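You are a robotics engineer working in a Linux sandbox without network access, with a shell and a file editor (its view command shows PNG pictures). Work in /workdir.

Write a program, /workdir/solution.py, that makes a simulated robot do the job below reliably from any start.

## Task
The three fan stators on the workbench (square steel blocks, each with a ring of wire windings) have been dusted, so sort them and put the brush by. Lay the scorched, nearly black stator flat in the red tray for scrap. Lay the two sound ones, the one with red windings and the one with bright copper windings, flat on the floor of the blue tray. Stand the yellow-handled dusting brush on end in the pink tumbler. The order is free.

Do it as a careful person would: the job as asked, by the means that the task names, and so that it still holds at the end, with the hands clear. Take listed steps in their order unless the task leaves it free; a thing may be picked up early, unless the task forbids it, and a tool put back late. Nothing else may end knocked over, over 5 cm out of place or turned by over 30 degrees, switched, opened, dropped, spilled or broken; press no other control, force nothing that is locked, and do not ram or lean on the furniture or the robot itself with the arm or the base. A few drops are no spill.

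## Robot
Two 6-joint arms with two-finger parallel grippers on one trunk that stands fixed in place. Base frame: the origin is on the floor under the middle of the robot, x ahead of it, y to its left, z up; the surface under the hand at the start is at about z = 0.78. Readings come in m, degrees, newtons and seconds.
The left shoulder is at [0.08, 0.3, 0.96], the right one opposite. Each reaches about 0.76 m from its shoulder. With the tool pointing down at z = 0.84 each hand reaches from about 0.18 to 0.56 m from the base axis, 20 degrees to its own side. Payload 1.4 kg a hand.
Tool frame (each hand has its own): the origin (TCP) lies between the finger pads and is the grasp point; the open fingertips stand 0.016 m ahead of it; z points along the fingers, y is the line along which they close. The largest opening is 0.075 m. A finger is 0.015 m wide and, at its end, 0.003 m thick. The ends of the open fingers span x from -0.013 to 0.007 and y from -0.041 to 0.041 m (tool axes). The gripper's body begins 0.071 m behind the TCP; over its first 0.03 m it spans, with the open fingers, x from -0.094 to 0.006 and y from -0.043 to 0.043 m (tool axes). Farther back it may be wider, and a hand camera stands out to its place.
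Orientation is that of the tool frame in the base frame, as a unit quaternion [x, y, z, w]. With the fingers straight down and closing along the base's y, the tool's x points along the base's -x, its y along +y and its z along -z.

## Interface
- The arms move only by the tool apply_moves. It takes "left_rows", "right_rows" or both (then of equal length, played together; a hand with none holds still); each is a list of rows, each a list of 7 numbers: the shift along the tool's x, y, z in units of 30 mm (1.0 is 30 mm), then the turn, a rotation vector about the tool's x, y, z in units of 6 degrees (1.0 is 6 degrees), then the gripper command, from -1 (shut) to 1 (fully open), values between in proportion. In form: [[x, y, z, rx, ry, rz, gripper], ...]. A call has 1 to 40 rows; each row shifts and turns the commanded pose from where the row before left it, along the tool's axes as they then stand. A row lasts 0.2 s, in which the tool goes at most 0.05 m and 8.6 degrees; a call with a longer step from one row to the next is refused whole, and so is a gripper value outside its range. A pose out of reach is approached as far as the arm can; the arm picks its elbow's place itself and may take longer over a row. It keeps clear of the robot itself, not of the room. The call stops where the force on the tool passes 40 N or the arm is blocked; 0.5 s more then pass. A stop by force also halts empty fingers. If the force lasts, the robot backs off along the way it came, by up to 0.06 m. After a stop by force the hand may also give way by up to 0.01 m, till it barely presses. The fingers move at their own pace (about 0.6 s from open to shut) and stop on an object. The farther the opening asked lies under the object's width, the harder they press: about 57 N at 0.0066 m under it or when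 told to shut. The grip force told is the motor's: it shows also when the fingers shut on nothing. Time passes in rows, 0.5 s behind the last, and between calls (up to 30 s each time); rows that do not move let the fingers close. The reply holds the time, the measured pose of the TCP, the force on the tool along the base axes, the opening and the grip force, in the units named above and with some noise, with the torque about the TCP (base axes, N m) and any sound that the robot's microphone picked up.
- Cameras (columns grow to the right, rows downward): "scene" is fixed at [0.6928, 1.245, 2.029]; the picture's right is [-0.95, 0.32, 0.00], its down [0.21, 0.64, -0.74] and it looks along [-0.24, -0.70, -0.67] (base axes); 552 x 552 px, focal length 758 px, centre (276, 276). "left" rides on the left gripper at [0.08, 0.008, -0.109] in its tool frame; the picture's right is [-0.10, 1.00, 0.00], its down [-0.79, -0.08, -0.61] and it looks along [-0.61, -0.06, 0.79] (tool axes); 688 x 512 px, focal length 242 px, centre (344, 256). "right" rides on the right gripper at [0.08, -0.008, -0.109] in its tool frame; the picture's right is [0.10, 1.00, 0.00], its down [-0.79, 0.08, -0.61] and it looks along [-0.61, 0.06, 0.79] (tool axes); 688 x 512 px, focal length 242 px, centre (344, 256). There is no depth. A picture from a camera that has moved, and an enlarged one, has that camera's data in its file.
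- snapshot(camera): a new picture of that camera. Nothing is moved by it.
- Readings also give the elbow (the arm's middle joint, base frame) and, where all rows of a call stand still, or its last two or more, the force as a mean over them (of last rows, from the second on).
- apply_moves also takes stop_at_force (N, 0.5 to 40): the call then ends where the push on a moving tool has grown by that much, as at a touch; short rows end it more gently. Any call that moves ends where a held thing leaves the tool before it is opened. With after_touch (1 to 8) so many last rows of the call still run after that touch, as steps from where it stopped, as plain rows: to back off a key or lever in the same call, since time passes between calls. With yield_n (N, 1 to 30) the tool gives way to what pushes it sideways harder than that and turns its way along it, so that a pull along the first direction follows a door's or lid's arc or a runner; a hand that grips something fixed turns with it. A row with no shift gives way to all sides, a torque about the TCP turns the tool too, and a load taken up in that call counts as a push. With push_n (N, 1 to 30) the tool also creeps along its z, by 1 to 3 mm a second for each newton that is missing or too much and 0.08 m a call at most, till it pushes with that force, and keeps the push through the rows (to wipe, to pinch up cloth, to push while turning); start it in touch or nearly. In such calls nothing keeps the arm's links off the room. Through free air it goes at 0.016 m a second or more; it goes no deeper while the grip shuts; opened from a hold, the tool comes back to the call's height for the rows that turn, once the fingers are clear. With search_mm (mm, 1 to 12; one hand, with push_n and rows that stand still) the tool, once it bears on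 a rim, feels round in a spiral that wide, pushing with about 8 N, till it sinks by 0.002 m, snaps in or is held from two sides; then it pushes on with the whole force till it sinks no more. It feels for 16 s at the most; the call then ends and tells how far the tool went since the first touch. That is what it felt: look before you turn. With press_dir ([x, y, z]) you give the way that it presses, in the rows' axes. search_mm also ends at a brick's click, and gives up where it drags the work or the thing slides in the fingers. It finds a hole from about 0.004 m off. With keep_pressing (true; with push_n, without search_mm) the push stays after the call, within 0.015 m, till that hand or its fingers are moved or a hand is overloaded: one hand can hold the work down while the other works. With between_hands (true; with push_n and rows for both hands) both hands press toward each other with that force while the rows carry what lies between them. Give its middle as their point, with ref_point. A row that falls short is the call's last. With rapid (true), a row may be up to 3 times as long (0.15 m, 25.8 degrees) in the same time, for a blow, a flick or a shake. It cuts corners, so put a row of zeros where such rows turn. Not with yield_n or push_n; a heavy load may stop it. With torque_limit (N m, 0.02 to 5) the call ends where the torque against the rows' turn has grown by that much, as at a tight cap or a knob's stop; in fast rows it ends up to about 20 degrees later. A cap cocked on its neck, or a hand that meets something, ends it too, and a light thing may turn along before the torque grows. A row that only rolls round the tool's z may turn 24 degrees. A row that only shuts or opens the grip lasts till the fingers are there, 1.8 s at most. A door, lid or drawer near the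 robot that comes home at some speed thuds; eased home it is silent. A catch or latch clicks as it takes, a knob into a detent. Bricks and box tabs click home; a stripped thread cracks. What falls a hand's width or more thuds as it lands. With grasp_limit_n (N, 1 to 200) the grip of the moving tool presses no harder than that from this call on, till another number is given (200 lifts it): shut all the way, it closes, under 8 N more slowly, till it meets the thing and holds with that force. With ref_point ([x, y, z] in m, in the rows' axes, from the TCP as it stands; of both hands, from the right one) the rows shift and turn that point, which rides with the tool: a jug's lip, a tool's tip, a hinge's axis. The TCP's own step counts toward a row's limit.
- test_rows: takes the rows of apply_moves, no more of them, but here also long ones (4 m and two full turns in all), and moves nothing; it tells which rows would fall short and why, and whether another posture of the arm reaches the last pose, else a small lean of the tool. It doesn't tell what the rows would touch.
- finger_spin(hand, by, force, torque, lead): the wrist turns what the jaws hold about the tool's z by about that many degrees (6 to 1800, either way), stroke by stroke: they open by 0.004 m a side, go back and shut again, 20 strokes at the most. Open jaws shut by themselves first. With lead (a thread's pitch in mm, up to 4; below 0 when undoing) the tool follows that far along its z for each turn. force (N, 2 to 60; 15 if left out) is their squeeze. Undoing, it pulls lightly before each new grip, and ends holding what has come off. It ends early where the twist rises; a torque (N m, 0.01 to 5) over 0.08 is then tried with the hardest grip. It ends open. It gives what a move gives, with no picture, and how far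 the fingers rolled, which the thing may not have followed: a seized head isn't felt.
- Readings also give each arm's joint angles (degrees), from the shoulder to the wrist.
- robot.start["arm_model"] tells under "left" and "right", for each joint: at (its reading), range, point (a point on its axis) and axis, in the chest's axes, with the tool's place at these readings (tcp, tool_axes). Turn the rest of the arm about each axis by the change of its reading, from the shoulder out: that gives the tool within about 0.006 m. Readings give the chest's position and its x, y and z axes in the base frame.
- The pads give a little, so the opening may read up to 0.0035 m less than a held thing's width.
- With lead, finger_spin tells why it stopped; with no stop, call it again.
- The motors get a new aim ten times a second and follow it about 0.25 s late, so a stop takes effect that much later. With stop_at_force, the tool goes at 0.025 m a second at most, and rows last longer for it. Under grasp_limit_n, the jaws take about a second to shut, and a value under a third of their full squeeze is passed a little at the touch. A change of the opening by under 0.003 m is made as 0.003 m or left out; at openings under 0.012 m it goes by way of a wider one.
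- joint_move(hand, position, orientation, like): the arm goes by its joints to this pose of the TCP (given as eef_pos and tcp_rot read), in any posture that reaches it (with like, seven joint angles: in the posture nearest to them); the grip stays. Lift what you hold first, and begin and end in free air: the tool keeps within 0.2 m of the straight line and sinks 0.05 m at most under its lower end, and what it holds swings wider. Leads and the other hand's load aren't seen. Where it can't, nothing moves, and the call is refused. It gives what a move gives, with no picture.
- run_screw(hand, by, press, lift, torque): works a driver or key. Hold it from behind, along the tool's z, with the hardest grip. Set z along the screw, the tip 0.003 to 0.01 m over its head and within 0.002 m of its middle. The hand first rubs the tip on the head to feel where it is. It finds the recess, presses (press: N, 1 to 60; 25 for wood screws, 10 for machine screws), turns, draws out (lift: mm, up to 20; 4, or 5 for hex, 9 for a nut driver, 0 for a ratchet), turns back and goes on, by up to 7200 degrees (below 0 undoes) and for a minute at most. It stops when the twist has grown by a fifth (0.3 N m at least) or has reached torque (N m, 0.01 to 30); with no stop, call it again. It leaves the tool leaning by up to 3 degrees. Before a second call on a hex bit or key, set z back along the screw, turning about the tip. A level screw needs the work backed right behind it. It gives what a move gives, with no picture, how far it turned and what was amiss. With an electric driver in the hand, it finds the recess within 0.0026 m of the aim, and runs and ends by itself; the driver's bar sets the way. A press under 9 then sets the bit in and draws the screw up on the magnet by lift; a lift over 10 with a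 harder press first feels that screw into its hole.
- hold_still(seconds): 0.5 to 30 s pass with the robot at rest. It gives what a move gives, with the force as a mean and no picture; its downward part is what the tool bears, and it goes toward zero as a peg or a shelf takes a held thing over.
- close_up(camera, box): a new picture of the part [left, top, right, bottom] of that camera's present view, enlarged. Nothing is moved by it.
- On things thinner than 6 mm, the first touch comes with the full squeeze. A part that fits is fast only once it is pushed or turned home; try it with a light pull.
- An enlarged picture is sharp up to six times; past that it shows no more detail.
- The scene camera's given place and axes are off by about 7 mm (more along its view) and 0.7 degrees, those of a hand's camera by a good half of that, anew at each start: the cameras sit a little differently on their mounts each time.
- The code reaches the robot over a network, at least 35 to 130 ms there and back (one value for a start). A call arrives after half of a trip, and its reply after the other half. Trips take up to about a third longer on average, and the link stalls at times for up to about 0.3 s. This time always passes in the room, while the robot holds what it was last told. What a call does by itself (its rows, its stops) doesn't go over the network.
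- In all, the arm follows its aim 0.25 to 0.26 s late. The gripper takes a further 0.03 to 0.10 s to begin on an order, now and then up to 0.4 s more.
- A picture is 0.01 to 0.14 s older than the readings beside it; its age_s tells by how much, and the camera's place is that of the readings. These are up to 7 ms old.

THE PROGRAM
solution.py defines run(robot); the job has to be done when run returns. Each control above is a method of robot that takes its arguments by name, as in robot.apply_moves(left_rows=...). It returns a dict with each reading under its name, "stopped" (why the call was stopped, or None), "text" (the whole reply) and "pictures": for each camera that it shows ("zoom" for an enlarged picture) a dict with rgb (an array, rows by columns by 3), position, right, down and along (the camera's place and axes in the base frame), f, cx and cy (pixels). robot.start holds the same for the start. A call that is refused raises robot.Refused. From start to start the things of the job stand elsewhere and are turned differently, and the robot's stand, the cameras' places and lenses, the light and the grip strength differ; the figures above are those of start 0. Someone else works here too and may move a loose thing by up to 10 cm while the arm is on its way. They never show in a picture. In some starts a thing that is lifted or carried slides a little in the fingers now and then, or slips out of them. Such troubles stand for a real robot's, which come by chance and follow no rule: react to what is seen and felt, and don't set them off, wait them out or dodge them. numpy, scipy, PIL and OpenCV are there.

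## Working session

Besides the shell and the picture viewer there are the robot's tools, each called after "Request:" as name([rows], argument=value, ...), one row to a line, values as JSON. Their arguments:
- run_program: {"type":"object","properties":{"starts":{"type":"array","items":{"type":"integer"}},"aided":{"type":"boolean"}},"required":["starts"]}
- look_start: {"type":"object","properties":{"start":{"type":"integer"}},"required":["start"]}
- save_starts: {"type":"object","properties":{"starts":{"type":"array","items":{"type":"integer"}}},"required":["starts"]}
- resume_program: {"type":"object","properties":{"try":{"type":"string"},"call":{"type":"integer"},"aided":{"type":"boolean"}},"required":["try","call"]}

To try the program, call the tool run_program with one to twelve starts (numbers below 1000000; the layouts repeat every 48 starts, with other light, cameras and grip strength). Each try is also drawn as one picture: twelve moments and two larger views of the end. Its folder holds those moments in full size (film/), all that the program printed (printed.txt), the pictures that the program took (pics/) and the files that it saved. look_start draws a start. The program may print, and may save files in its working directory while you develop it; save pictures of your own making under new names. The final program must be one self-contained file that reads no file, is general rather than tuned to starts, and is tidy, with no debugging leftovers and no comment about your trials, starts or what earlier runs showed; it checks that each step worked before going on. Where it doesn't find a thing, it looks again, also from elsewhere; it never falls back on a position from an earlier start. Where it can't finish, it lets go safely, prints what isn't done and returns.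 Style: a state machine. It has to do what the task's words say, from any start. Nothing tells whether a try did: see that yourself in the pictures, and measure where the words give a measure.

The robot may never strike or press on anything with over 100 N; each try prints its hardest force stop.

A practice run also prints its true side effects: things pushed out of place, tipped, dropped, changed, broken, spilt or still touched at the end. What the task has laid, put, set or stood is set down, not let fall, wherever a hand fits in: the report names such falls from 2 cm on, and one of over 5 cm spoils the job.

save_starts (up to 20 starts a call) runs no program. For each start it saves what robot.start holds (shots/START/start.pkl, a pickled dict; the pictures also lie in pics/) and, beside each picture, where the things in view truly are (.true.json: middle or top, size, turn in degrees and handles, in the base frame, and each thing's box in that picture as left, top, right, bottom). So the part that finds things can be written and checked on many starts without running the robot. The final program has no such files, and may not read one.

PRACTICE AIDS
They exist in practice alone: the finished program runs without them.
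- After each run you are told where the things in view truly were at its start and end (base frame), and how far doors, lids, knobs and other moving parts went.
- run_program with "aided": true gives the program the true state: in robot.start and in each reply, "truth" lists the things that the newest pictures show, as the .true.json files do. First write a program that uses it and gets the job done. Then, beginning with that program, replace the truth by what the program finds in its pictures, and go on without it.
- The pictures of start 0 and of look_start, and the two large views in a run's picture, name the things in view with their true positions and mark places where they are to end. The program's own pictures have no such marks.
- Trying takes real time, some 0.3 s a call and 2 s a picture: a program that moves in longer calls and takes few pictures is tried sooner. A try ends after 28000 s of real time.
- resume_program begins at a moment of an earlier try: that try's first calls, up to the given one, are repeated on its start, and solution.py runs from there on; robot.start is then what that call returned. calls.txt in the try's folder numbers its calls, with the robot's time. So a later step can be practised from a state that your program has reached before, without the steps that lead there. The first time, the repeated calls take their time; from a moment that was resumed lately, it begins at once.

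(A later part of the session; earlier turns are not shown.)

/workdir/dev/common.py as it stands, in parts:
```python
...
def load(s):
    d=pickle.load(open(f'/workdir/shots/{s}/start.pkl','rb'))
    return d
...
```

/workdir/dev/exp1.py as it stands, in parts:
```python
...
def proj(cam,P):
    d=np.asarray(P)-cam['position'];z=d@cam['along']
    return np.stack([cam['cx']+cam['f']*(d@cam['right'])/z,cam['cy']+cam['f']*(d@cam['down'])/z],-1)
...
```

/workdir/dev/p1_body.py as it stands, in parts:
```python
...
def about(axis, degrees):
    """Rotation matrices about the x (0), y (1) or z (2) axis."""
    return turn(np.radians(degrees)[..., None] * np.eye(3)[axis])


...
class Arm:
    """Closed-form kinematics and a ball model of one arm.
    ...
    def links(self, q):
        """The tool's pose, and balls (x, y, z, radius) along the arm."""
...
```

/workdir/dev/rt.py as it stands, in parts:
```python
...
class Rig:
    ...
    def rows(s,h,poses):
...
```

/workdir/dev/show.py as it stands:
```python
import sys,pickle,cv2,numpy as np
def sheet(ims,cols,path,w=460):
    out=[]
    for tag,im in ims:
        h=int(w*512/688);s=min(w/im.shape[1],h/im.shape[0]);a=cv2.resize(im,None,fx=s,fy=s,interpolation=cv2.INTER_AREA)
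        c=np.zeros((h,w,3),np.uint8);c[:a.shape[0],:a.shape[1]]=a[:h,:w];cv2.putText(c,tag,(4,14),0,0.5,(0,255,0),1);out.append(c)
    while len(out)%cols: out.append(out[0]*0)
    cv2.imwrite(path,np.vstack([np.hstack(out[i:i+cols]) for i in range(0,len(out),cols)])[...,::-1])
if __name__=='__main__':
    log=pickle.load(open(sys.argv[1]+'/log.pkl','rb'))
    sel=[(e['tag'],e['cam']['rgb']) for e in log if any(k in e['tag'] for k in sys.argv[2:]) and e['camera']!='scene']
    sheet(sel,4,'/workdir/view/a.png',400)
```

```bash
cd /workdir/dev; cat > t9.py <<'E'
import pickle,glob,numpy as np
np.set_printoptions(linewidth=200,suppress=True,precision=1)
for run in sorted(glob.glob('../runs/008_*')):
    M=pickle.load(open(run+'/moves.pkl','rb'))
    for hand in ('left','right'):
        prev=None;rows=[]
        for m in M:
            if m['hand']!=hand: continue
            if m['stopped'] and 'changed' in m['stopped']: break
            tr=np.array(m['trace'])
            if prev is not None and not m['stopped']:
                rows.append((np.degrees(m['q']-prev),np.degrees(tr[-1]-m['q']),m['load'],np.degrees(tr[-1]-tr[max(0,len(tr)-3)])))
            prev=m['q']
        if run.endswith('75') and hand=='right':
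            for r in rows[:16]: print(r[0],r[1],r[2])
        D=np.array([r[0] for r in rows]);E=np.array([r[1] for r in rows]);L=np.array([r[2] for r in rows])
        print(run[-7:],hand,len(rows),'max lag',np.nanmax(np.where(L[:,None]==0,E,np.nan),0),'min',np.nanmin(np.where(L[:,None]==0,E,np.nan),0))
E
python3 t9.py 2>&1 | tail -30; grep -h -A12 "^brush" ../runs/008_start71/printed.txt | cut -c1-150 | head -12
```

```text
start48 left 10 max lag [-0.1  0.6  0.7 -0.1  0.3  0.5] min [-0.3  0.2  0.3 -0.5  0.2  0.1]
start48 right 18 max lag [0.7 9.8 3.8 0.5 6.  0.2] min [ -0.7  -0.7  -1.3 -10.7   0.   -1.1]
start58 left 1 max lag [ 0.1  0.9 -1.   0.5 -0.1  0.6] min [ 0.1  0.9 -1.   0.5 -0.1  0.6]
start58 right 12 max lag [0.  0.6 0.7 0.1 0.3 0.4] min [-0.4 -0.2 -0.2 -0.4 -0.3 -0.6]
start71 left 13 max lag [-0.   0.7  1.   0.2  0.5  0.8] min [-0.3  0.3 -0.8 -0.7  0.1  0.2]
start71 right 14 max lag [ 0.6  1.7 -0.7  0.9  0.3  0.6] min [ 0.3 -0.3 -2.2  0.1 -0.   0.4]
start75 left 15 max lag [0.1 9.3 3.5 1.5 0.5 0.4] min [-0.2 -0.1 -1.1 -9.8 -0.4 -0.2]
[ 84.6  70.1 -60.    0.2   0.1   2.3] [ 0.5  0.1  0.3 -0.4 -0.1  0.3] 0
[ 0.   2.1  3.2 -5.8 -0.3  0.1] [ 0.4  0.3  0.6 -0.2 -0.1  0.3] 0
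[ 0.   0.3  0.3  0.1 -0.2  0.1] [ 0.3  0.2  0.8 -0.2  0.   0.2] 0
[-0.2  3.9  3.9 -7.6 -0.1 -0.1] [ 0.4  0.4  0.4 -0.   0.2  0. ] 0
[-0.1 -0.   0.2 -0.1 -0.3 -0.1] [0.4 0.5 0.2 0.1 0.5 0.1] 0
[ -0.1   3.2 -21.1  21.5  -0.    0. ] [ 0.4 -2.2 -0.4 -0.4  0.6  0. ] 18
[-16.9 -33.5  55.4 -21.9  11.6 -41.8] [ 0.3 -2.5  0.3 -0.9  0.7 -0.2] 18
[-0.  -0.5  0.3 -0.3 -0.2 -0.4] [ 0.3 -2.4  0.1 -0.8  0.1 -0. ] 18
[ -0.1   3.1   7.  -11.4  -0.1  -0.1] [ 0.5 -0.8 -0.1 -1.  -0.4  0.2] 18
start75 right 9 max lag [0.5 0.5 0.8 0.1 0.5 0.3] min [ 0.3  0.1  0.2 -0.4 -0.1  0. ]
start84 left 26 max lag [0.1 2.3 1.2 0.9 0.6 0.3] min [-1.  -0.7 -0.8 -2.7 -0.6 -0.5]
start84 right 14 max lag [ 0.6 -0.2  2.7 -0.2  0.4  0.6] min [ 0.1 -2.   0.8 -1.9 -0.8 -0. ]
start89 left 13 max lag [0.2 0.8 0.4 0.6 0.3 0.3] min [-0.2  0.4 -0.8 -0.4 -0.3 -0.2]
start89 right 13 max lag [ 0.   3.4  1.4 -0.4  0.5  1. ] min [-0.1  0.2  0.1 -3.7 -0.4  0.3]
brush left H0.0 L25.0 room 0.025 0.018 slack 19 16 S0.037 B15.0
   travel room 0.05
   look1 t 133.4 [ 0.5214 -0.0044  0.8767] F [-1.8, 1.1, 0.6] gap 0.0552 0.0 [0.506, 0.005, 0.785] -41.0 0
   settled 3 [ 0.8 -0.6  2.6]
   look2 t 137.7 [ 0.529  -0.0151  0.8178] F [0.1, 0.8, -1.3] gap 0.0552 0.2 [0.506, 0.005, 0.785] -41.0 0
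   STOP stopped in row 4 (left hand): the force on the tool changed by as much as was asked; the c
   around t 139.3 [ 0.5286 -0.0162  0.8117] F [0.5, -0.5, -0.2] gap 0.0552 0.0 [0.506, 0.005, 0.785] -41.0 0
   shut t 140.5 [ 0.5291 -0.0158  0.8116] F [4.2, -3.2, 0.0] gap 0.0 42.2 [0.506, 0.005, 0.785] -41.0 0
   lifted t 142.4 [ 0.5293 -0.0154  0.9032] F [0.9, -0.8, 0.3] gap 0.0 42.0 [0.506, 0.005, 0.785] -41.0 0
   travel room nan
                                                                                                                                                      
Traceback (most recent call last):
```

```bash
cd /workdir/dev; cat > t10.py <<'E'
import pickle,glob,numpy as np
from p1_body import *
np.set_printoptions(linewidth=200,suppress=True,precision=1)
for run,hand in (('48','right'),('89','right'),('75','left')):
    M=pickle.load(open('../runs/008_start'+run+'/moves.pkl','rb'));a=Arm(1 if hand=='left' else -1)
    n=0
    for m in M:
        if m['hand']!=hand: continue
        tr=np.array(m['trace']);c=a.links(tr[-1])[0];t=a.links(m['q'])[0]
        if n<17: print(run,len(tr),np.degrees(m['q']),np.degrees(tr[-1]-m['q']),(c.p-t.p)*1000,m['load'],(m['stopped'] or '')[30:50])
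        n+=1
E
python3 t10.py | head -34
```

```text
48 15 [-69.9 -14.1 103.7  65.   -0.2   0. ] [-0.1 -0.4  0.6  0.2  0.2 -0. ] [-1.2  3.  -1.7] 0 
48 40 [ 22.3  38.4  72.7  67.4  -0.  -85.1] [ 0.6  0.3 -0.3  0.   0.2 -0. ] [-1.   5.1 -1.5] 0 
48 2 [ 26.9  40.5  72.1  67.2   0.  -89.6] [ 0.6  1.  -1.3  0.4  0.1  0.2] [ 0.8  6.2 -1.6] 0 
48 2 [ 27.3  43.3  74.1  62.1   0.  -89.6] [ 0.7  0.5  0.3 -0.2  0.1  0. ] [-3.6  4.2 -5.2] 0 
48 1 [ 27.3  43.2  76.1  61.2   0.  -89.6] [ 0.6  0.2 -0.1  0.1  0.1 -0.1] [-2.1  4.6 -1.1] 0 
48 1 [ 27.3  43.1  76.1  61.4   0.1 -89.8] [ 0.6 -0.1 -0.5  0.2  0.  -0. ] [-0.1  5.4  2.7] 0 
48 1 [ 27.3  43.1  75.9  61.2  -0.2 -89.8] [ 0.6 -0.4 -0.6  0.5  0.3  0.1] [-0.2  5.6  5.2] 0 
48 1 [ 27.4  43.2  75.6  61.6  -0.2 -89.8] [ 0.4 -0.7 -0.6  0.3  0.5  0.2] [0.4 5.7 7.2] 0 
48 5 [ 27.3  44.4  79.3  55.   -0.4 -89.6] [ 0.5  1.6  0.9 -2.1  0.9  0.2] [ -3.1   5.3 -16.2] 0 
48 1 [ 27.7  44.5  79.7  54.5  -1.3 -89.4] [ 0.1  4.1  1.6 -4.   2.2 -0.1] [ -6.9   4.2 -38.5] 0 
48 1 [ 27.7  44.9  79.3  54.8  -1.3 -89.4] [-0.2  6.3  2.5 -6.   3.5 -0.4] [-11.3   3.4 -59.1] 0 
48 1 [ 27.7  45.1  79.3  54.8  -1.2 -89.4] [-0.5  8.4  3.3 -8.   4.7 -0.6] [-16.    2.9 -78.2] 0 
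48 1 [ 27.7  45.9  79.3  55.   -1.2 -89.4] [ -0.7   9.8   3.8 -10.1   5.9  -0.8] [-18.2   4.1 -90.6] 0 
48 1 [ 27.5  46.3  79.5  55.6  -1.3 -89.1] [ -0.5   9.4   3.6 -10.7   6.   -1.1] [-14.7   7.9 -87.7] 0 
48 6 [ 25.5  45.2  78.1  57.9   3.1 -91.5] [ 0.3  1.5 -0.6  1.8  1.5  0.1] [-9.6  2.6 -9. ] 18 
48 22 [ 3.9 24.8 99.3 58.6  0.6  1.3] [ 0.3 -0.6 -0.1  0.9 -0.1  0.8] [-2.6  1.6  3.9] 18 
48 1 [  4.   23.7 100.1  57.4   0.1   2.2] [ 0.2 -1.8  0.   0.8 -0.2  0.6] [-1.   1.1  9.9] 18 
89 15 [-69.6 -14.3 104.   64.8   0.2  -0.2] [-0.4 -0.2  0.3  0.4 -0.2  0.2] [-3.1  2.1 -1.3] 0 
89 23 [  7.7  55.8  49.2  40.7   8.2 -12.4] [-0.1  0.6  0.1 -0.4  0.5  0.4] [ 0.  1. -6.] 0 
89 2 [  8.1  60.7  47.6  37.8   8.6 -12.3] [-0.   0.2  0.7 -0.8  0.3  0.5] [-0.5  1.3 -5. ] 0 
89 5 [  8.7  67.8  43.   35.    8.4 -12.1] [-0.1  0.9  0.9 -1.7  0.2  0.7] [ -0.1   0.2 -12.1] 0 
89 1 [  8.5  67.9  42.9  34.9   8.4 -12. ] [-0.   1.4  1.4 -2.6 -0.   0.8] [ -0.6   0.1 -18.9] 0 
89 1 [  8.5  67.8  43.3  34.5   8.4 -12. ] [ 0.   2.1  1.4 -3.  -0.2  0.9] [ -1.    0.  -25.2] 0 
89 1 [  8.6  67.7  43.6  34.3   8.4 -12.1] [-0.   2.9  1.  -3.2 -0.4  1. ] [ -1.1  -0.4 -31. ] 0 
89 1 [  8.5  68.   43.   34.6   8.3 -11.7] [ 0.   3.4  1.2 -3.7 -0.4  0.8] [ -1.7  -0.6 -36.6] 0 
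89 1 [  8.6  68.1  43.   33.9   8.  -11.2] [-0.   3.3  1.2 -2.9 -0.2  0.3] [ -4.1  -1.1 -36.5] 0 
89 6 [  8.6  70.5  27.2  50.8   8.  -11.3] [-0.1  0.8 -3.4  0.6 -0.2  0.4] [ 7.3  0.1 10.6] 18 
89 18 [-11.5  17.8 113.3  19.4  14.9 -22.9] [-0.3 -2.  -0.1 -2.1  1.   0.4] [11.4 -1.4 18.1] 18 
89 1 [-11.8  16.  113.1  19.2  15.5 -23.1] [-0.5 -1.8 -0.5 -1.9  1.1  0. ] [12.3 -2.9 19.5] 18 
89 1 [-12.3  16.1 112.5  19.6  16.  -23.7] [-0.2 -1.6 -0.6 -2.1  0.6  0.2] [12.8 -1.9 18.5] 18 
89 5 [-12.   22.5 117.6   6.4  15.8 -23.6] [ 0.  -0.5 -0.2 -2.   0.4  0.4] [ 9.6 -0.5  8.3] 18 
89 12 [-12.   26.1 119.3   0.6  15.5 -23.6] [ 0.1  3.8  1.3 -5.6  0.4  0.5] [  1.8   1.9 -23.5] 18 : the force on the t
89 1 [-11.9  26.  119.6   0.1  15.5 -23.5] [-0.1  0.1 -0.3  0.5  0.1 -0.1] [-0.2 -0.3  0. ] 18 
89 6 [-13.8  11.7 117.9  17.8  16.3 -25.2] [-0.3 -0.3 -1.3  0.9  0.4 -0.2] [ 4.1 -1.8  8.1] 0 
```

```bash
cd /workdir/dev; cat > t11.py <<'E'
import pickle,glob,numpy as np
from show import sheet
ims=[]
for run in sorted(glob.glob('../runs/008_*'))[:5]:
    log=pickle.load(open(run+'/log.pkl','rb'))
    e=log[0]
    for n in ('scorched stator','red stator','copper stator','brush','tumbler'):
        if n in e['zoom']:
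            im=e['zoom'][n]['rgb'];ims.append((run[-2:]+n[:6],im[70:482] if 'stator' in n else im[40:512]))
sheet(ims,5,'../view/a.png',330)
E
python3 t11.py
```

```text
(no output)
```

View /workdir/view/a.png

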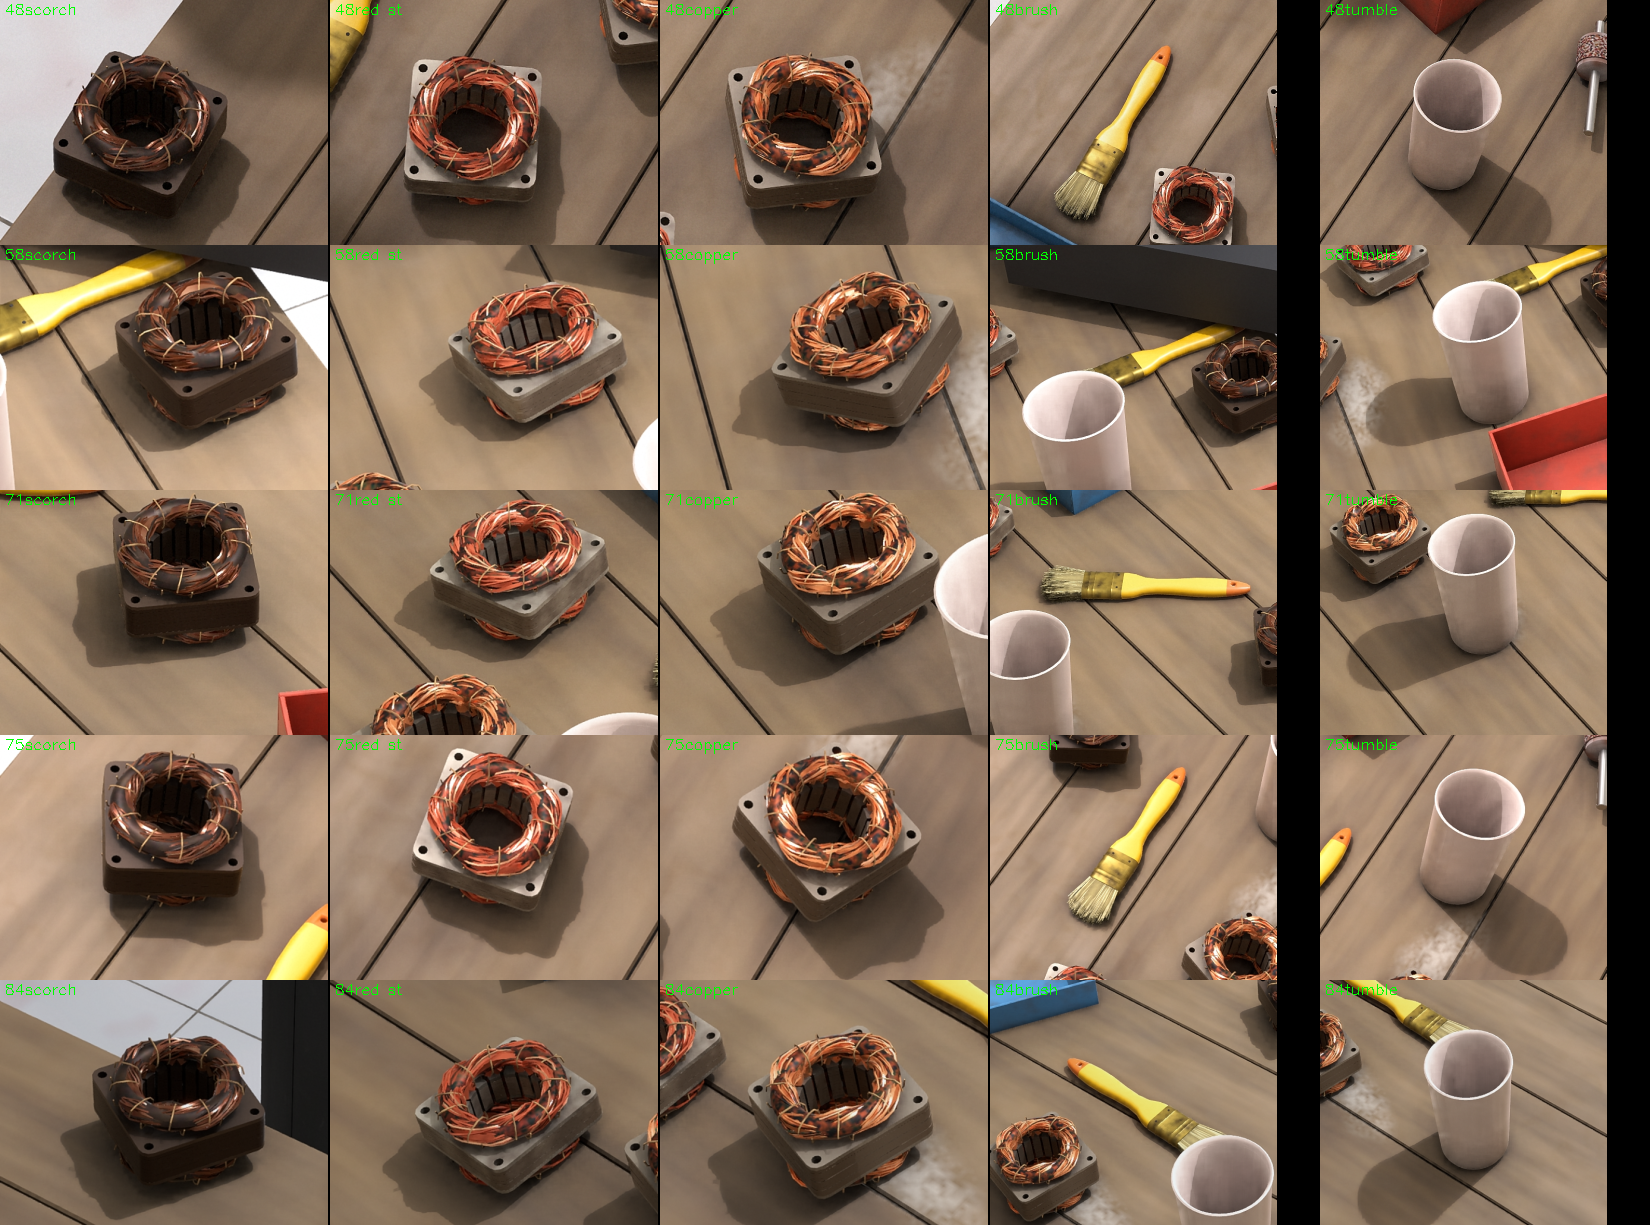

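```bash
cd /workdir/dev; cat > t12.py <<'E'
import pickle,glob,numpy as np,cv2
from exp1 import *
def rect(cam,t,z,hx,hy,S,step):
    X,Y=np.meshgrid(np.arange(-hx,hx,1/S),np.arange(-hy,hy,1/S))
    P=np.stack([X,-Y,0*X],-1)@about(2,t['yaw']).T+[*t['centre'][:2],z]
    uv=proj(cam,P).astype(np.float32);im=cv2.remap(cam['rgb'],uv[...,0],uv[...,1],cv2.INTER_CUBIC)
    im=(255*(im/255)**0.7).astype(np.uint8)
    for x in range(0,im.shape[1],int(step*S)): im[::3,x]=(0,255,255)
    for y in range(0,im.shape[0],int(step*S)): im[y,::3]=(0,255,255)
    return im
e=pickle.load(open('../runs/008_start75/log.pkl','rb'))[0]
a=np.hstack([rect(e['zoom'][n],e['truth'][n],z,0.05,0.05,5000,0.01) for n,z in (('scorched stator',0.812),('red stator',0.806),('copper stator',0.815))])
b=rect(e['zoom']['brush'],e['truth']['brush'],0.785,0.10,0.03,7500,0.01)
log=pickle.load(open('../runs/007_start49/log.pkl','rb'))
z=[l for l in log if l['tag']=='lifted copper stator'][0]['zoom']['copper stator']['rgb']
z2=[l for l in log if l['tag']=='after red stator' or l['tag']=='end'][0]['zoom']['red stator']['rgb']
c=np.zeros((512,1500,3),np.uint8);c[:,:688]=z;c[:,700:700+552]=z2[:512]
cv2.imwrite('../view/a.png',np.vstack([a[:,:1500],b[:,:1500],c])[...,::-1])
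E
python3 t12.py
```

```text
(no output)
```

View /workdir/view/a.png

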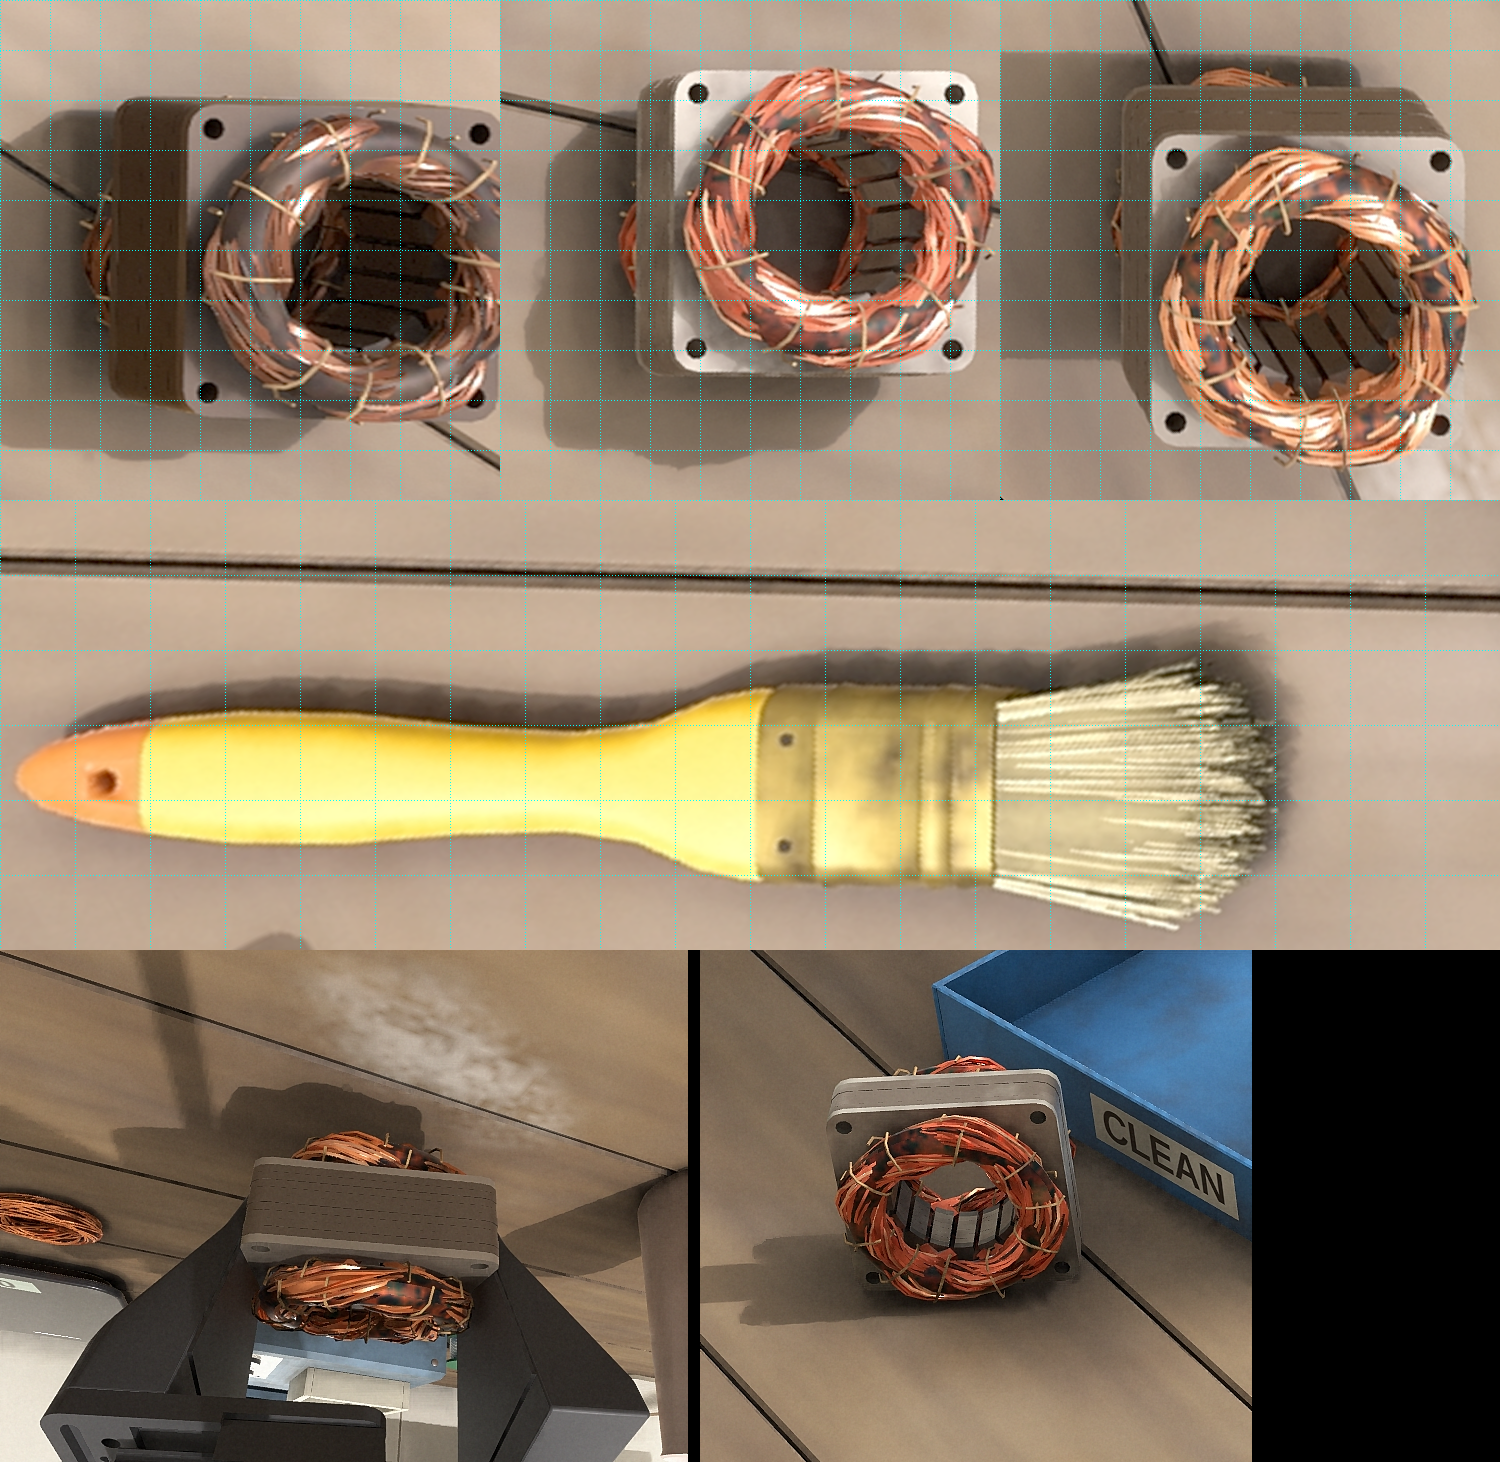

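```bash
cd /workdir; ls; ls dev runs; wc -l dev/*.py; cat dev/p1_body.py
```

```text
dev
pics
runs
shots
solution.py
start0
view
dev:
__pycache__
common.py
exp1.py
kin.py
kin2.py
mont.py
p1_body.py
rt.py
show.py
t1.py
t10.py
t11.py
t12.py
t2.py
t3.py
t4.py
t5.py
t6.py
t7.py
t8.py
t9.py
tab.py
tab2.py

runs:
004_start1
005_start1
006_start23
007_start49
008_start48
008_start58
008_start71
008_start75
008_start84
008_start89
   14 dev/common.py
  156 dev/exp1.py
   32 dev/kin.py
   32 dev/kin2.py
    8 dev/mont.py
  244 dev/p1_body.py
   48 dev/rt.py
   12 dev/show.py
   13 dev/t1.py
   11 dev/t10.py
   10 dev/t11.py
   18 dev/t12.py
    6 dev/t2.py
   20 dev/t3.py
   21 dev/t4.py
   14 dev/t5.py
   12 dev/t6.py
    7 dev/t7.py
    7 dev/t8.py
   17 dev/t9.py
    7 dev/tab.py
   14 dev/tab2.py
  723 total
"""Sort three fan stators into two trays and stand the dusting brush in the tumbler."""
from dataclasses import dataclass, field, replace

import cv2
import numpy as np
from scipy.spatial.transform import Rotation

UP = np.array([0.0, 0.0, 1.0])
BENCH = 0.78
FULL_GAP = 0.075

# Outer sizes of the things of the job, along their own axes.
SIZES = {
    "scorched stator": (0.062, 0.062, 0.044),
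    "red stator": (0.060, 0.060, 0.038),
    "copper stator": (0.062, 0.062, 0.047),
    "brush": (0.161, 0.031, 0.010),
    "tumbler": (0.065, 0.065, 0.098),
    "red tray": (0.140, 0.140, 0.050),
    "blue tray": (0.200, 0.140, 0.028),
}
GOALS = {
    "scorched stator": "red tray",
    "red stator": "blue tray",
    "copper stator": "blue tray",
    "brush": "tumbler",
}
TRAY_WALL = 0.004
TRAY_FLOOR = 0.003
TUMBLER_FLOOR = 0.007


# ---------------------------------------------------------------- geometry

def dot(a, b):
    return np.sum(a * b, axis=-1)


def norm(v):
    return np.sqrt(dot(v, v))


def unit(v):
    return v / norm(v)[..., None]


def turn(rotvec):
    """Rotation matrices of rotation vectors (radians)."""
    rotvec = np.asarray(rotvec, float)
    matrices = Rotation.from_rotvec(rotvec.reshape(-1, 3)).as_matrix()
    return matrices.reshape(rotvec.shape + (3,))


def about(axis, degrees):
    """Rotation matrices about the x (0), y (1) or z (2) axis."""
    return turn(np.radians(degrees)[..., None] * np.eye(3)[axis])


def grid(*ranges):
    """Every combination of the given values, as one flat array for each range."""
    return [a.ravel() for a in np.meshgrid(*ranges, indexing="ij")]


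def box_distance(points, half):
    beyond = np.abs(points) - half
    return norm(np.maximum(beyond, 0)) + np.minimum(beyond.max(axis=-1), 0)


@dataclass
class Pose:
    """A place p and a rotation matrix R, or arrays of them."""
    p: np.ndarray
    R: np.ndarray

    def __matmul__(self, other):
        return Pose(self.p + dot(self.R, other.p[..., None, :]), self.R @ other.R)

    def __getitem__(self, index):
        return Pose(self.p[index], self.R[index])

    def inverse(self):
        back = np.swapaxes(self.R, -1, -2)
        return Pose(-dot(back, self.p[..., None, :]), back)

    def shifted(self, shift):
        p = self.p + shift
        return Pose(p, np.broadcast_to(self.R, p.shape + (3,)))

    def to_world(self, points):
        return self.p[..., None, :] + points @ np.swapaxes(self.R, -1, -2)

    def to_local(self, points):
        return (points - self.p) @ self.R


def tool_axes(heading, lean):
    """Fingers down, then leaning away from the camera towards the heading (degrees)."""
    return about(2, heading) @ about(1, 180.0 - np.asarray(lean))


@dataclass
class Thing:
    name: str
    pose: Pose

    @property
    def kind(self):
        return self.name.split()[-1]

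    @property
    def half(self):
        return np.array(SIZES[self.name]) / 2

    def distance(self, points):
        """Signed distance of points from the thing; a tray counts by its walls only."""
        local, half = self.pose.to_local(points), self.half
        if self.kind == "tumbler":
            flat = np.stack([norm(local[..., :2]), local[..., 2]], axis=-1)
            return box_distance(flat, half[1:])
        if self.kind == "tray":
            wall = box_distance(local[..., :2], half[:2] - TRAY_WALL / 2)
            return box_distance(np.stack([wall, local[..., 2]], axis=-1), [TRAY_WALL / 2, half[2]])
        return box_distance(local, half - 0.004) - 0.004

    def balls(self):
        """Balls (x, y, z, radius) in the thing's own frame that fill it."""
        if self.kind == "brush":
            x = np.linspace(-0.075, 0.075, 9)
            return np.stack([x, 0 * x, 0 * x, 0 * x + 0.005], axis=-1)
        reach = self.half - 0.008
        x, y, z = grid([-1, 0, 1], [-1, 0, 1], [-1, 1])
        return np.stack([x * reach[0], y * reach[1], z * reach[2], 0 * x + 0.008], axis=-1)


def standing(name, xy, yaw, floor=BENCH):
    """The thing flat on a floor, turned by yaw degrees."""
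    return Thing(name, Pose(np.array([*xy[:2], floor + SIZES[name][2] / 2]), about(2, yaw)))


# ---------------------------------------------------------------- the robot's body

class Arm:
    """Closed-form kinematics and a ball model of one arm.

    Joints: swing, shoulder, elbow, wrist pitch, wrist yaw, roll (radians).
    """
    UPPER, FORE, WRIST, HAND = 0.264, 0.2522, 0.0741, 0.1662
    SHOULDER_OFFSET, TCP_OFFSET, CRANK = 0.02, 0.0441, 0.2402

    # One finger in the tool's axes: x, z and half of its thickness there.
    FINGER = np.array([
        (-0.005, 0.0135, 0.002), (0.005, 0.0135, 0.002), (-0.011, 0, 0.004), (0.003, 0, 0.004),
        (-0.025, -0.02, 0.007), (0, -0.02, 0.007), (-0.045, -0.04, 0.01), (-0.024, -0.04, 0.01),
        (-0.003, -0.04, 0.01), (-0.082, -0.06, 0.013), (-0.045, -0.06, 0.013),
        (-0.006, -0.06, 0.013)])
    PALM = np.array([
        (-0.082, -0.031, -0.08, 0.013), (-0.082, 0.031, -0.08, 0.013), (-0.082, 0, -0.09, 0.02),
        (-0.006, -0.031, -0.08, 0.013), (-0.006, 0.031, -0.08, 0.013), (-0.006, 0, -0.08, 0.013),
        (-0.044, 0, -0.1, 0.033), (-0.044, 0, -0.14, 0.033), (-0.044, 0, -0.175, 0.035),
        (0.015, 0, -0.126, 0.01), (0.045, 0, -0.126, 0.012), (0.085, 0, -0.125, 0.019)])

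    def __init__(self, side):
        self.side = side
        self.base = np.array([0.06, 0.3 * side, 0.96])
        self.low = np.radians([-148, -88, 26, -88, -88, -118])
        self.high = np.radians([148, 118, 175, 88, 88, 118])

    def solve(self, pose):
        """Joint angles for tool poses; NaN where they are out of reach."""
        x, z = pose.R[..., 0], pose.R[..., 2]
        wrist = pose.p - self.HAND * z - self.TCP_OFFSET * x - self.base
        swing = np.arctan2(wrist[..., 1], wrist[..., 0])
        out = np.stack([np.cos(swing), np.sin(swing), 0 * swing], axis=-1)
        slope = np.arctan2(dot(z, out), z[..., 2]) % (2 * np.pi)
        r = dot(wrist, out) - self.SHOULDER_OFFSET - self.WRIST * np.sin(slope)
        h = wrist[..., 2] - self.WRIST * np.cos(slope)
        cosine = (r * r + h * h - self.UPPER ** 2 - self.FORE ** 2) / (2 * self.UPPER * self.FORE)
        bend = np.arccos(np.where(np.abs(cosine) < 1, cosine, np.nan))
        shoulder = np.arctan2(r, h) - np.arctan2(self.FORE * np.sin(bend),
                                                 self.UPPER + self.FORE * np.cos(bend))
        elbow = bend + self.CRANK
        yaw = np.arcsin(np.clip(dot(z, np.cross(UP, out)), -1, 1))
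        unrolled = np.cos(slope)[..., None] * out - np.sin(slope)[..., None] * UP
        roll = np.arctan2(dot(x, np.cross(z, unrolled)), dot(x, unrolled))
        return np.stack([swing, shoulder, elbow, slope - shoulder - elbow, yaw, roll], axis=-1)

    def slack(self, q):
        """Degrees to the nearest joint limit; negative for postures that can't be had."""
        spare = np.minimum(q - self.low, self.high - q).min(axis=-1)
        return np.nan_to_num(np.degrees(spare), nan=-90.0)

    def links(self, q):
        """The tool's pose, and balls (x, y, z, radius) along the arm."""
        swing, shoulder, elbow, pitch, yaw, roll = np.moveaxis(q, -1, 0)
        out = np.stack([np.cos(swing), np.sin(swing), 0 * swing], axis=-1)

        def sloping(angle):
            return np.sin(angle)[..., None] * out + np.cos(angle)[..., None] * UP

        slope = shoulder + elbow + pitch
        at_shoulder = self.base + self.SHOULDER_OFFSET * out
        at_elbow = at_shoulder + self.UPPER * sloping(shoulder)
        at_pitch = at_elbow + self.FORE * sloping(shoulder + elbow - self.CRANK)
        at_wrist = at_pitch + self.WRIST * sloping(slope)
        z = np.cos(yaw)[..., None] * sloping(slope) + np.sin(yaw)[..., None] * np.cross(UP, out)
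        unrolled = sloping(slope + np.pi / 2)
        x = np.cos(roll)[..., None] * unrolled + np.sin(roll)[..., None] * np.cross(z, unrolled)
        tool = Pose(at_wrist + self.HAND * z + self.TCP_OFFSET * x,
                    np.stack([x, np.cross(z, x), z], axis=-1))
        centres = [at_elbow + (at_pitch - at_elbow) * t for t in np.linspace(0, 1, 5)]
        centres += [0.3 * at_shoulder + 0.7 * at_elbow, at_wrist - 0.055 * unrolled]
        centres = np.stack(centres, axis=-2)
        return tool, np.concatenate([centres, np.full(centres.shape[:-1] + (1,), 0.048)], axis=-1)

    def hand_balls(self, gap):
        x, z, r = self.FINGER.T
        fingers = [np.stack([x, sign * (gap / 2 + r), z, r], axis=-1) for sign in (-1, 1)]
        return np.concatenate(fingers + [self.PALM])


def carried(pose, balls):
    """Balls given in a moving frame, at that frame's poses."""
    centres = pose.to_world(balls[:, :3])
    radii = np.broadcast_to(balls[:, 3:], centres.shape[:-1] + (1,))
    return np.concatenate([centres, radii], axis=-1)


def trunk_distance(points):
    """Distance from the plate that bears the arms, their feet on it and the mast."""
    plate = box_distance(points - [0.05, 0, 0.845], [0.125, 0.432, 0.027])
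    mast = norm(points[..., :2] - [-0.04, 0]) - 0.04
    mirrored = np.abs(points - [0.06, 0, 0.93]) - [0, 0.3, 0]
    return np.minimum(np.minimum(plate, mast), box_distance(mirrored, [0.045, 0.045, 0.06]))


def clearance(balls, things, floor=None):
    """The least room between sets of balls and the things, the trunk and a level floor."""
    points = balls[..., :3]
    room = trunk_distance(points)
    if floor is not None:
        room = np.minimum(room, points[..., 2] - floor)
    for thing in things:
        room = np.minimum(room, thing.distance(points))
    return (room - balls[..., 3]).min(axis=-1)
```

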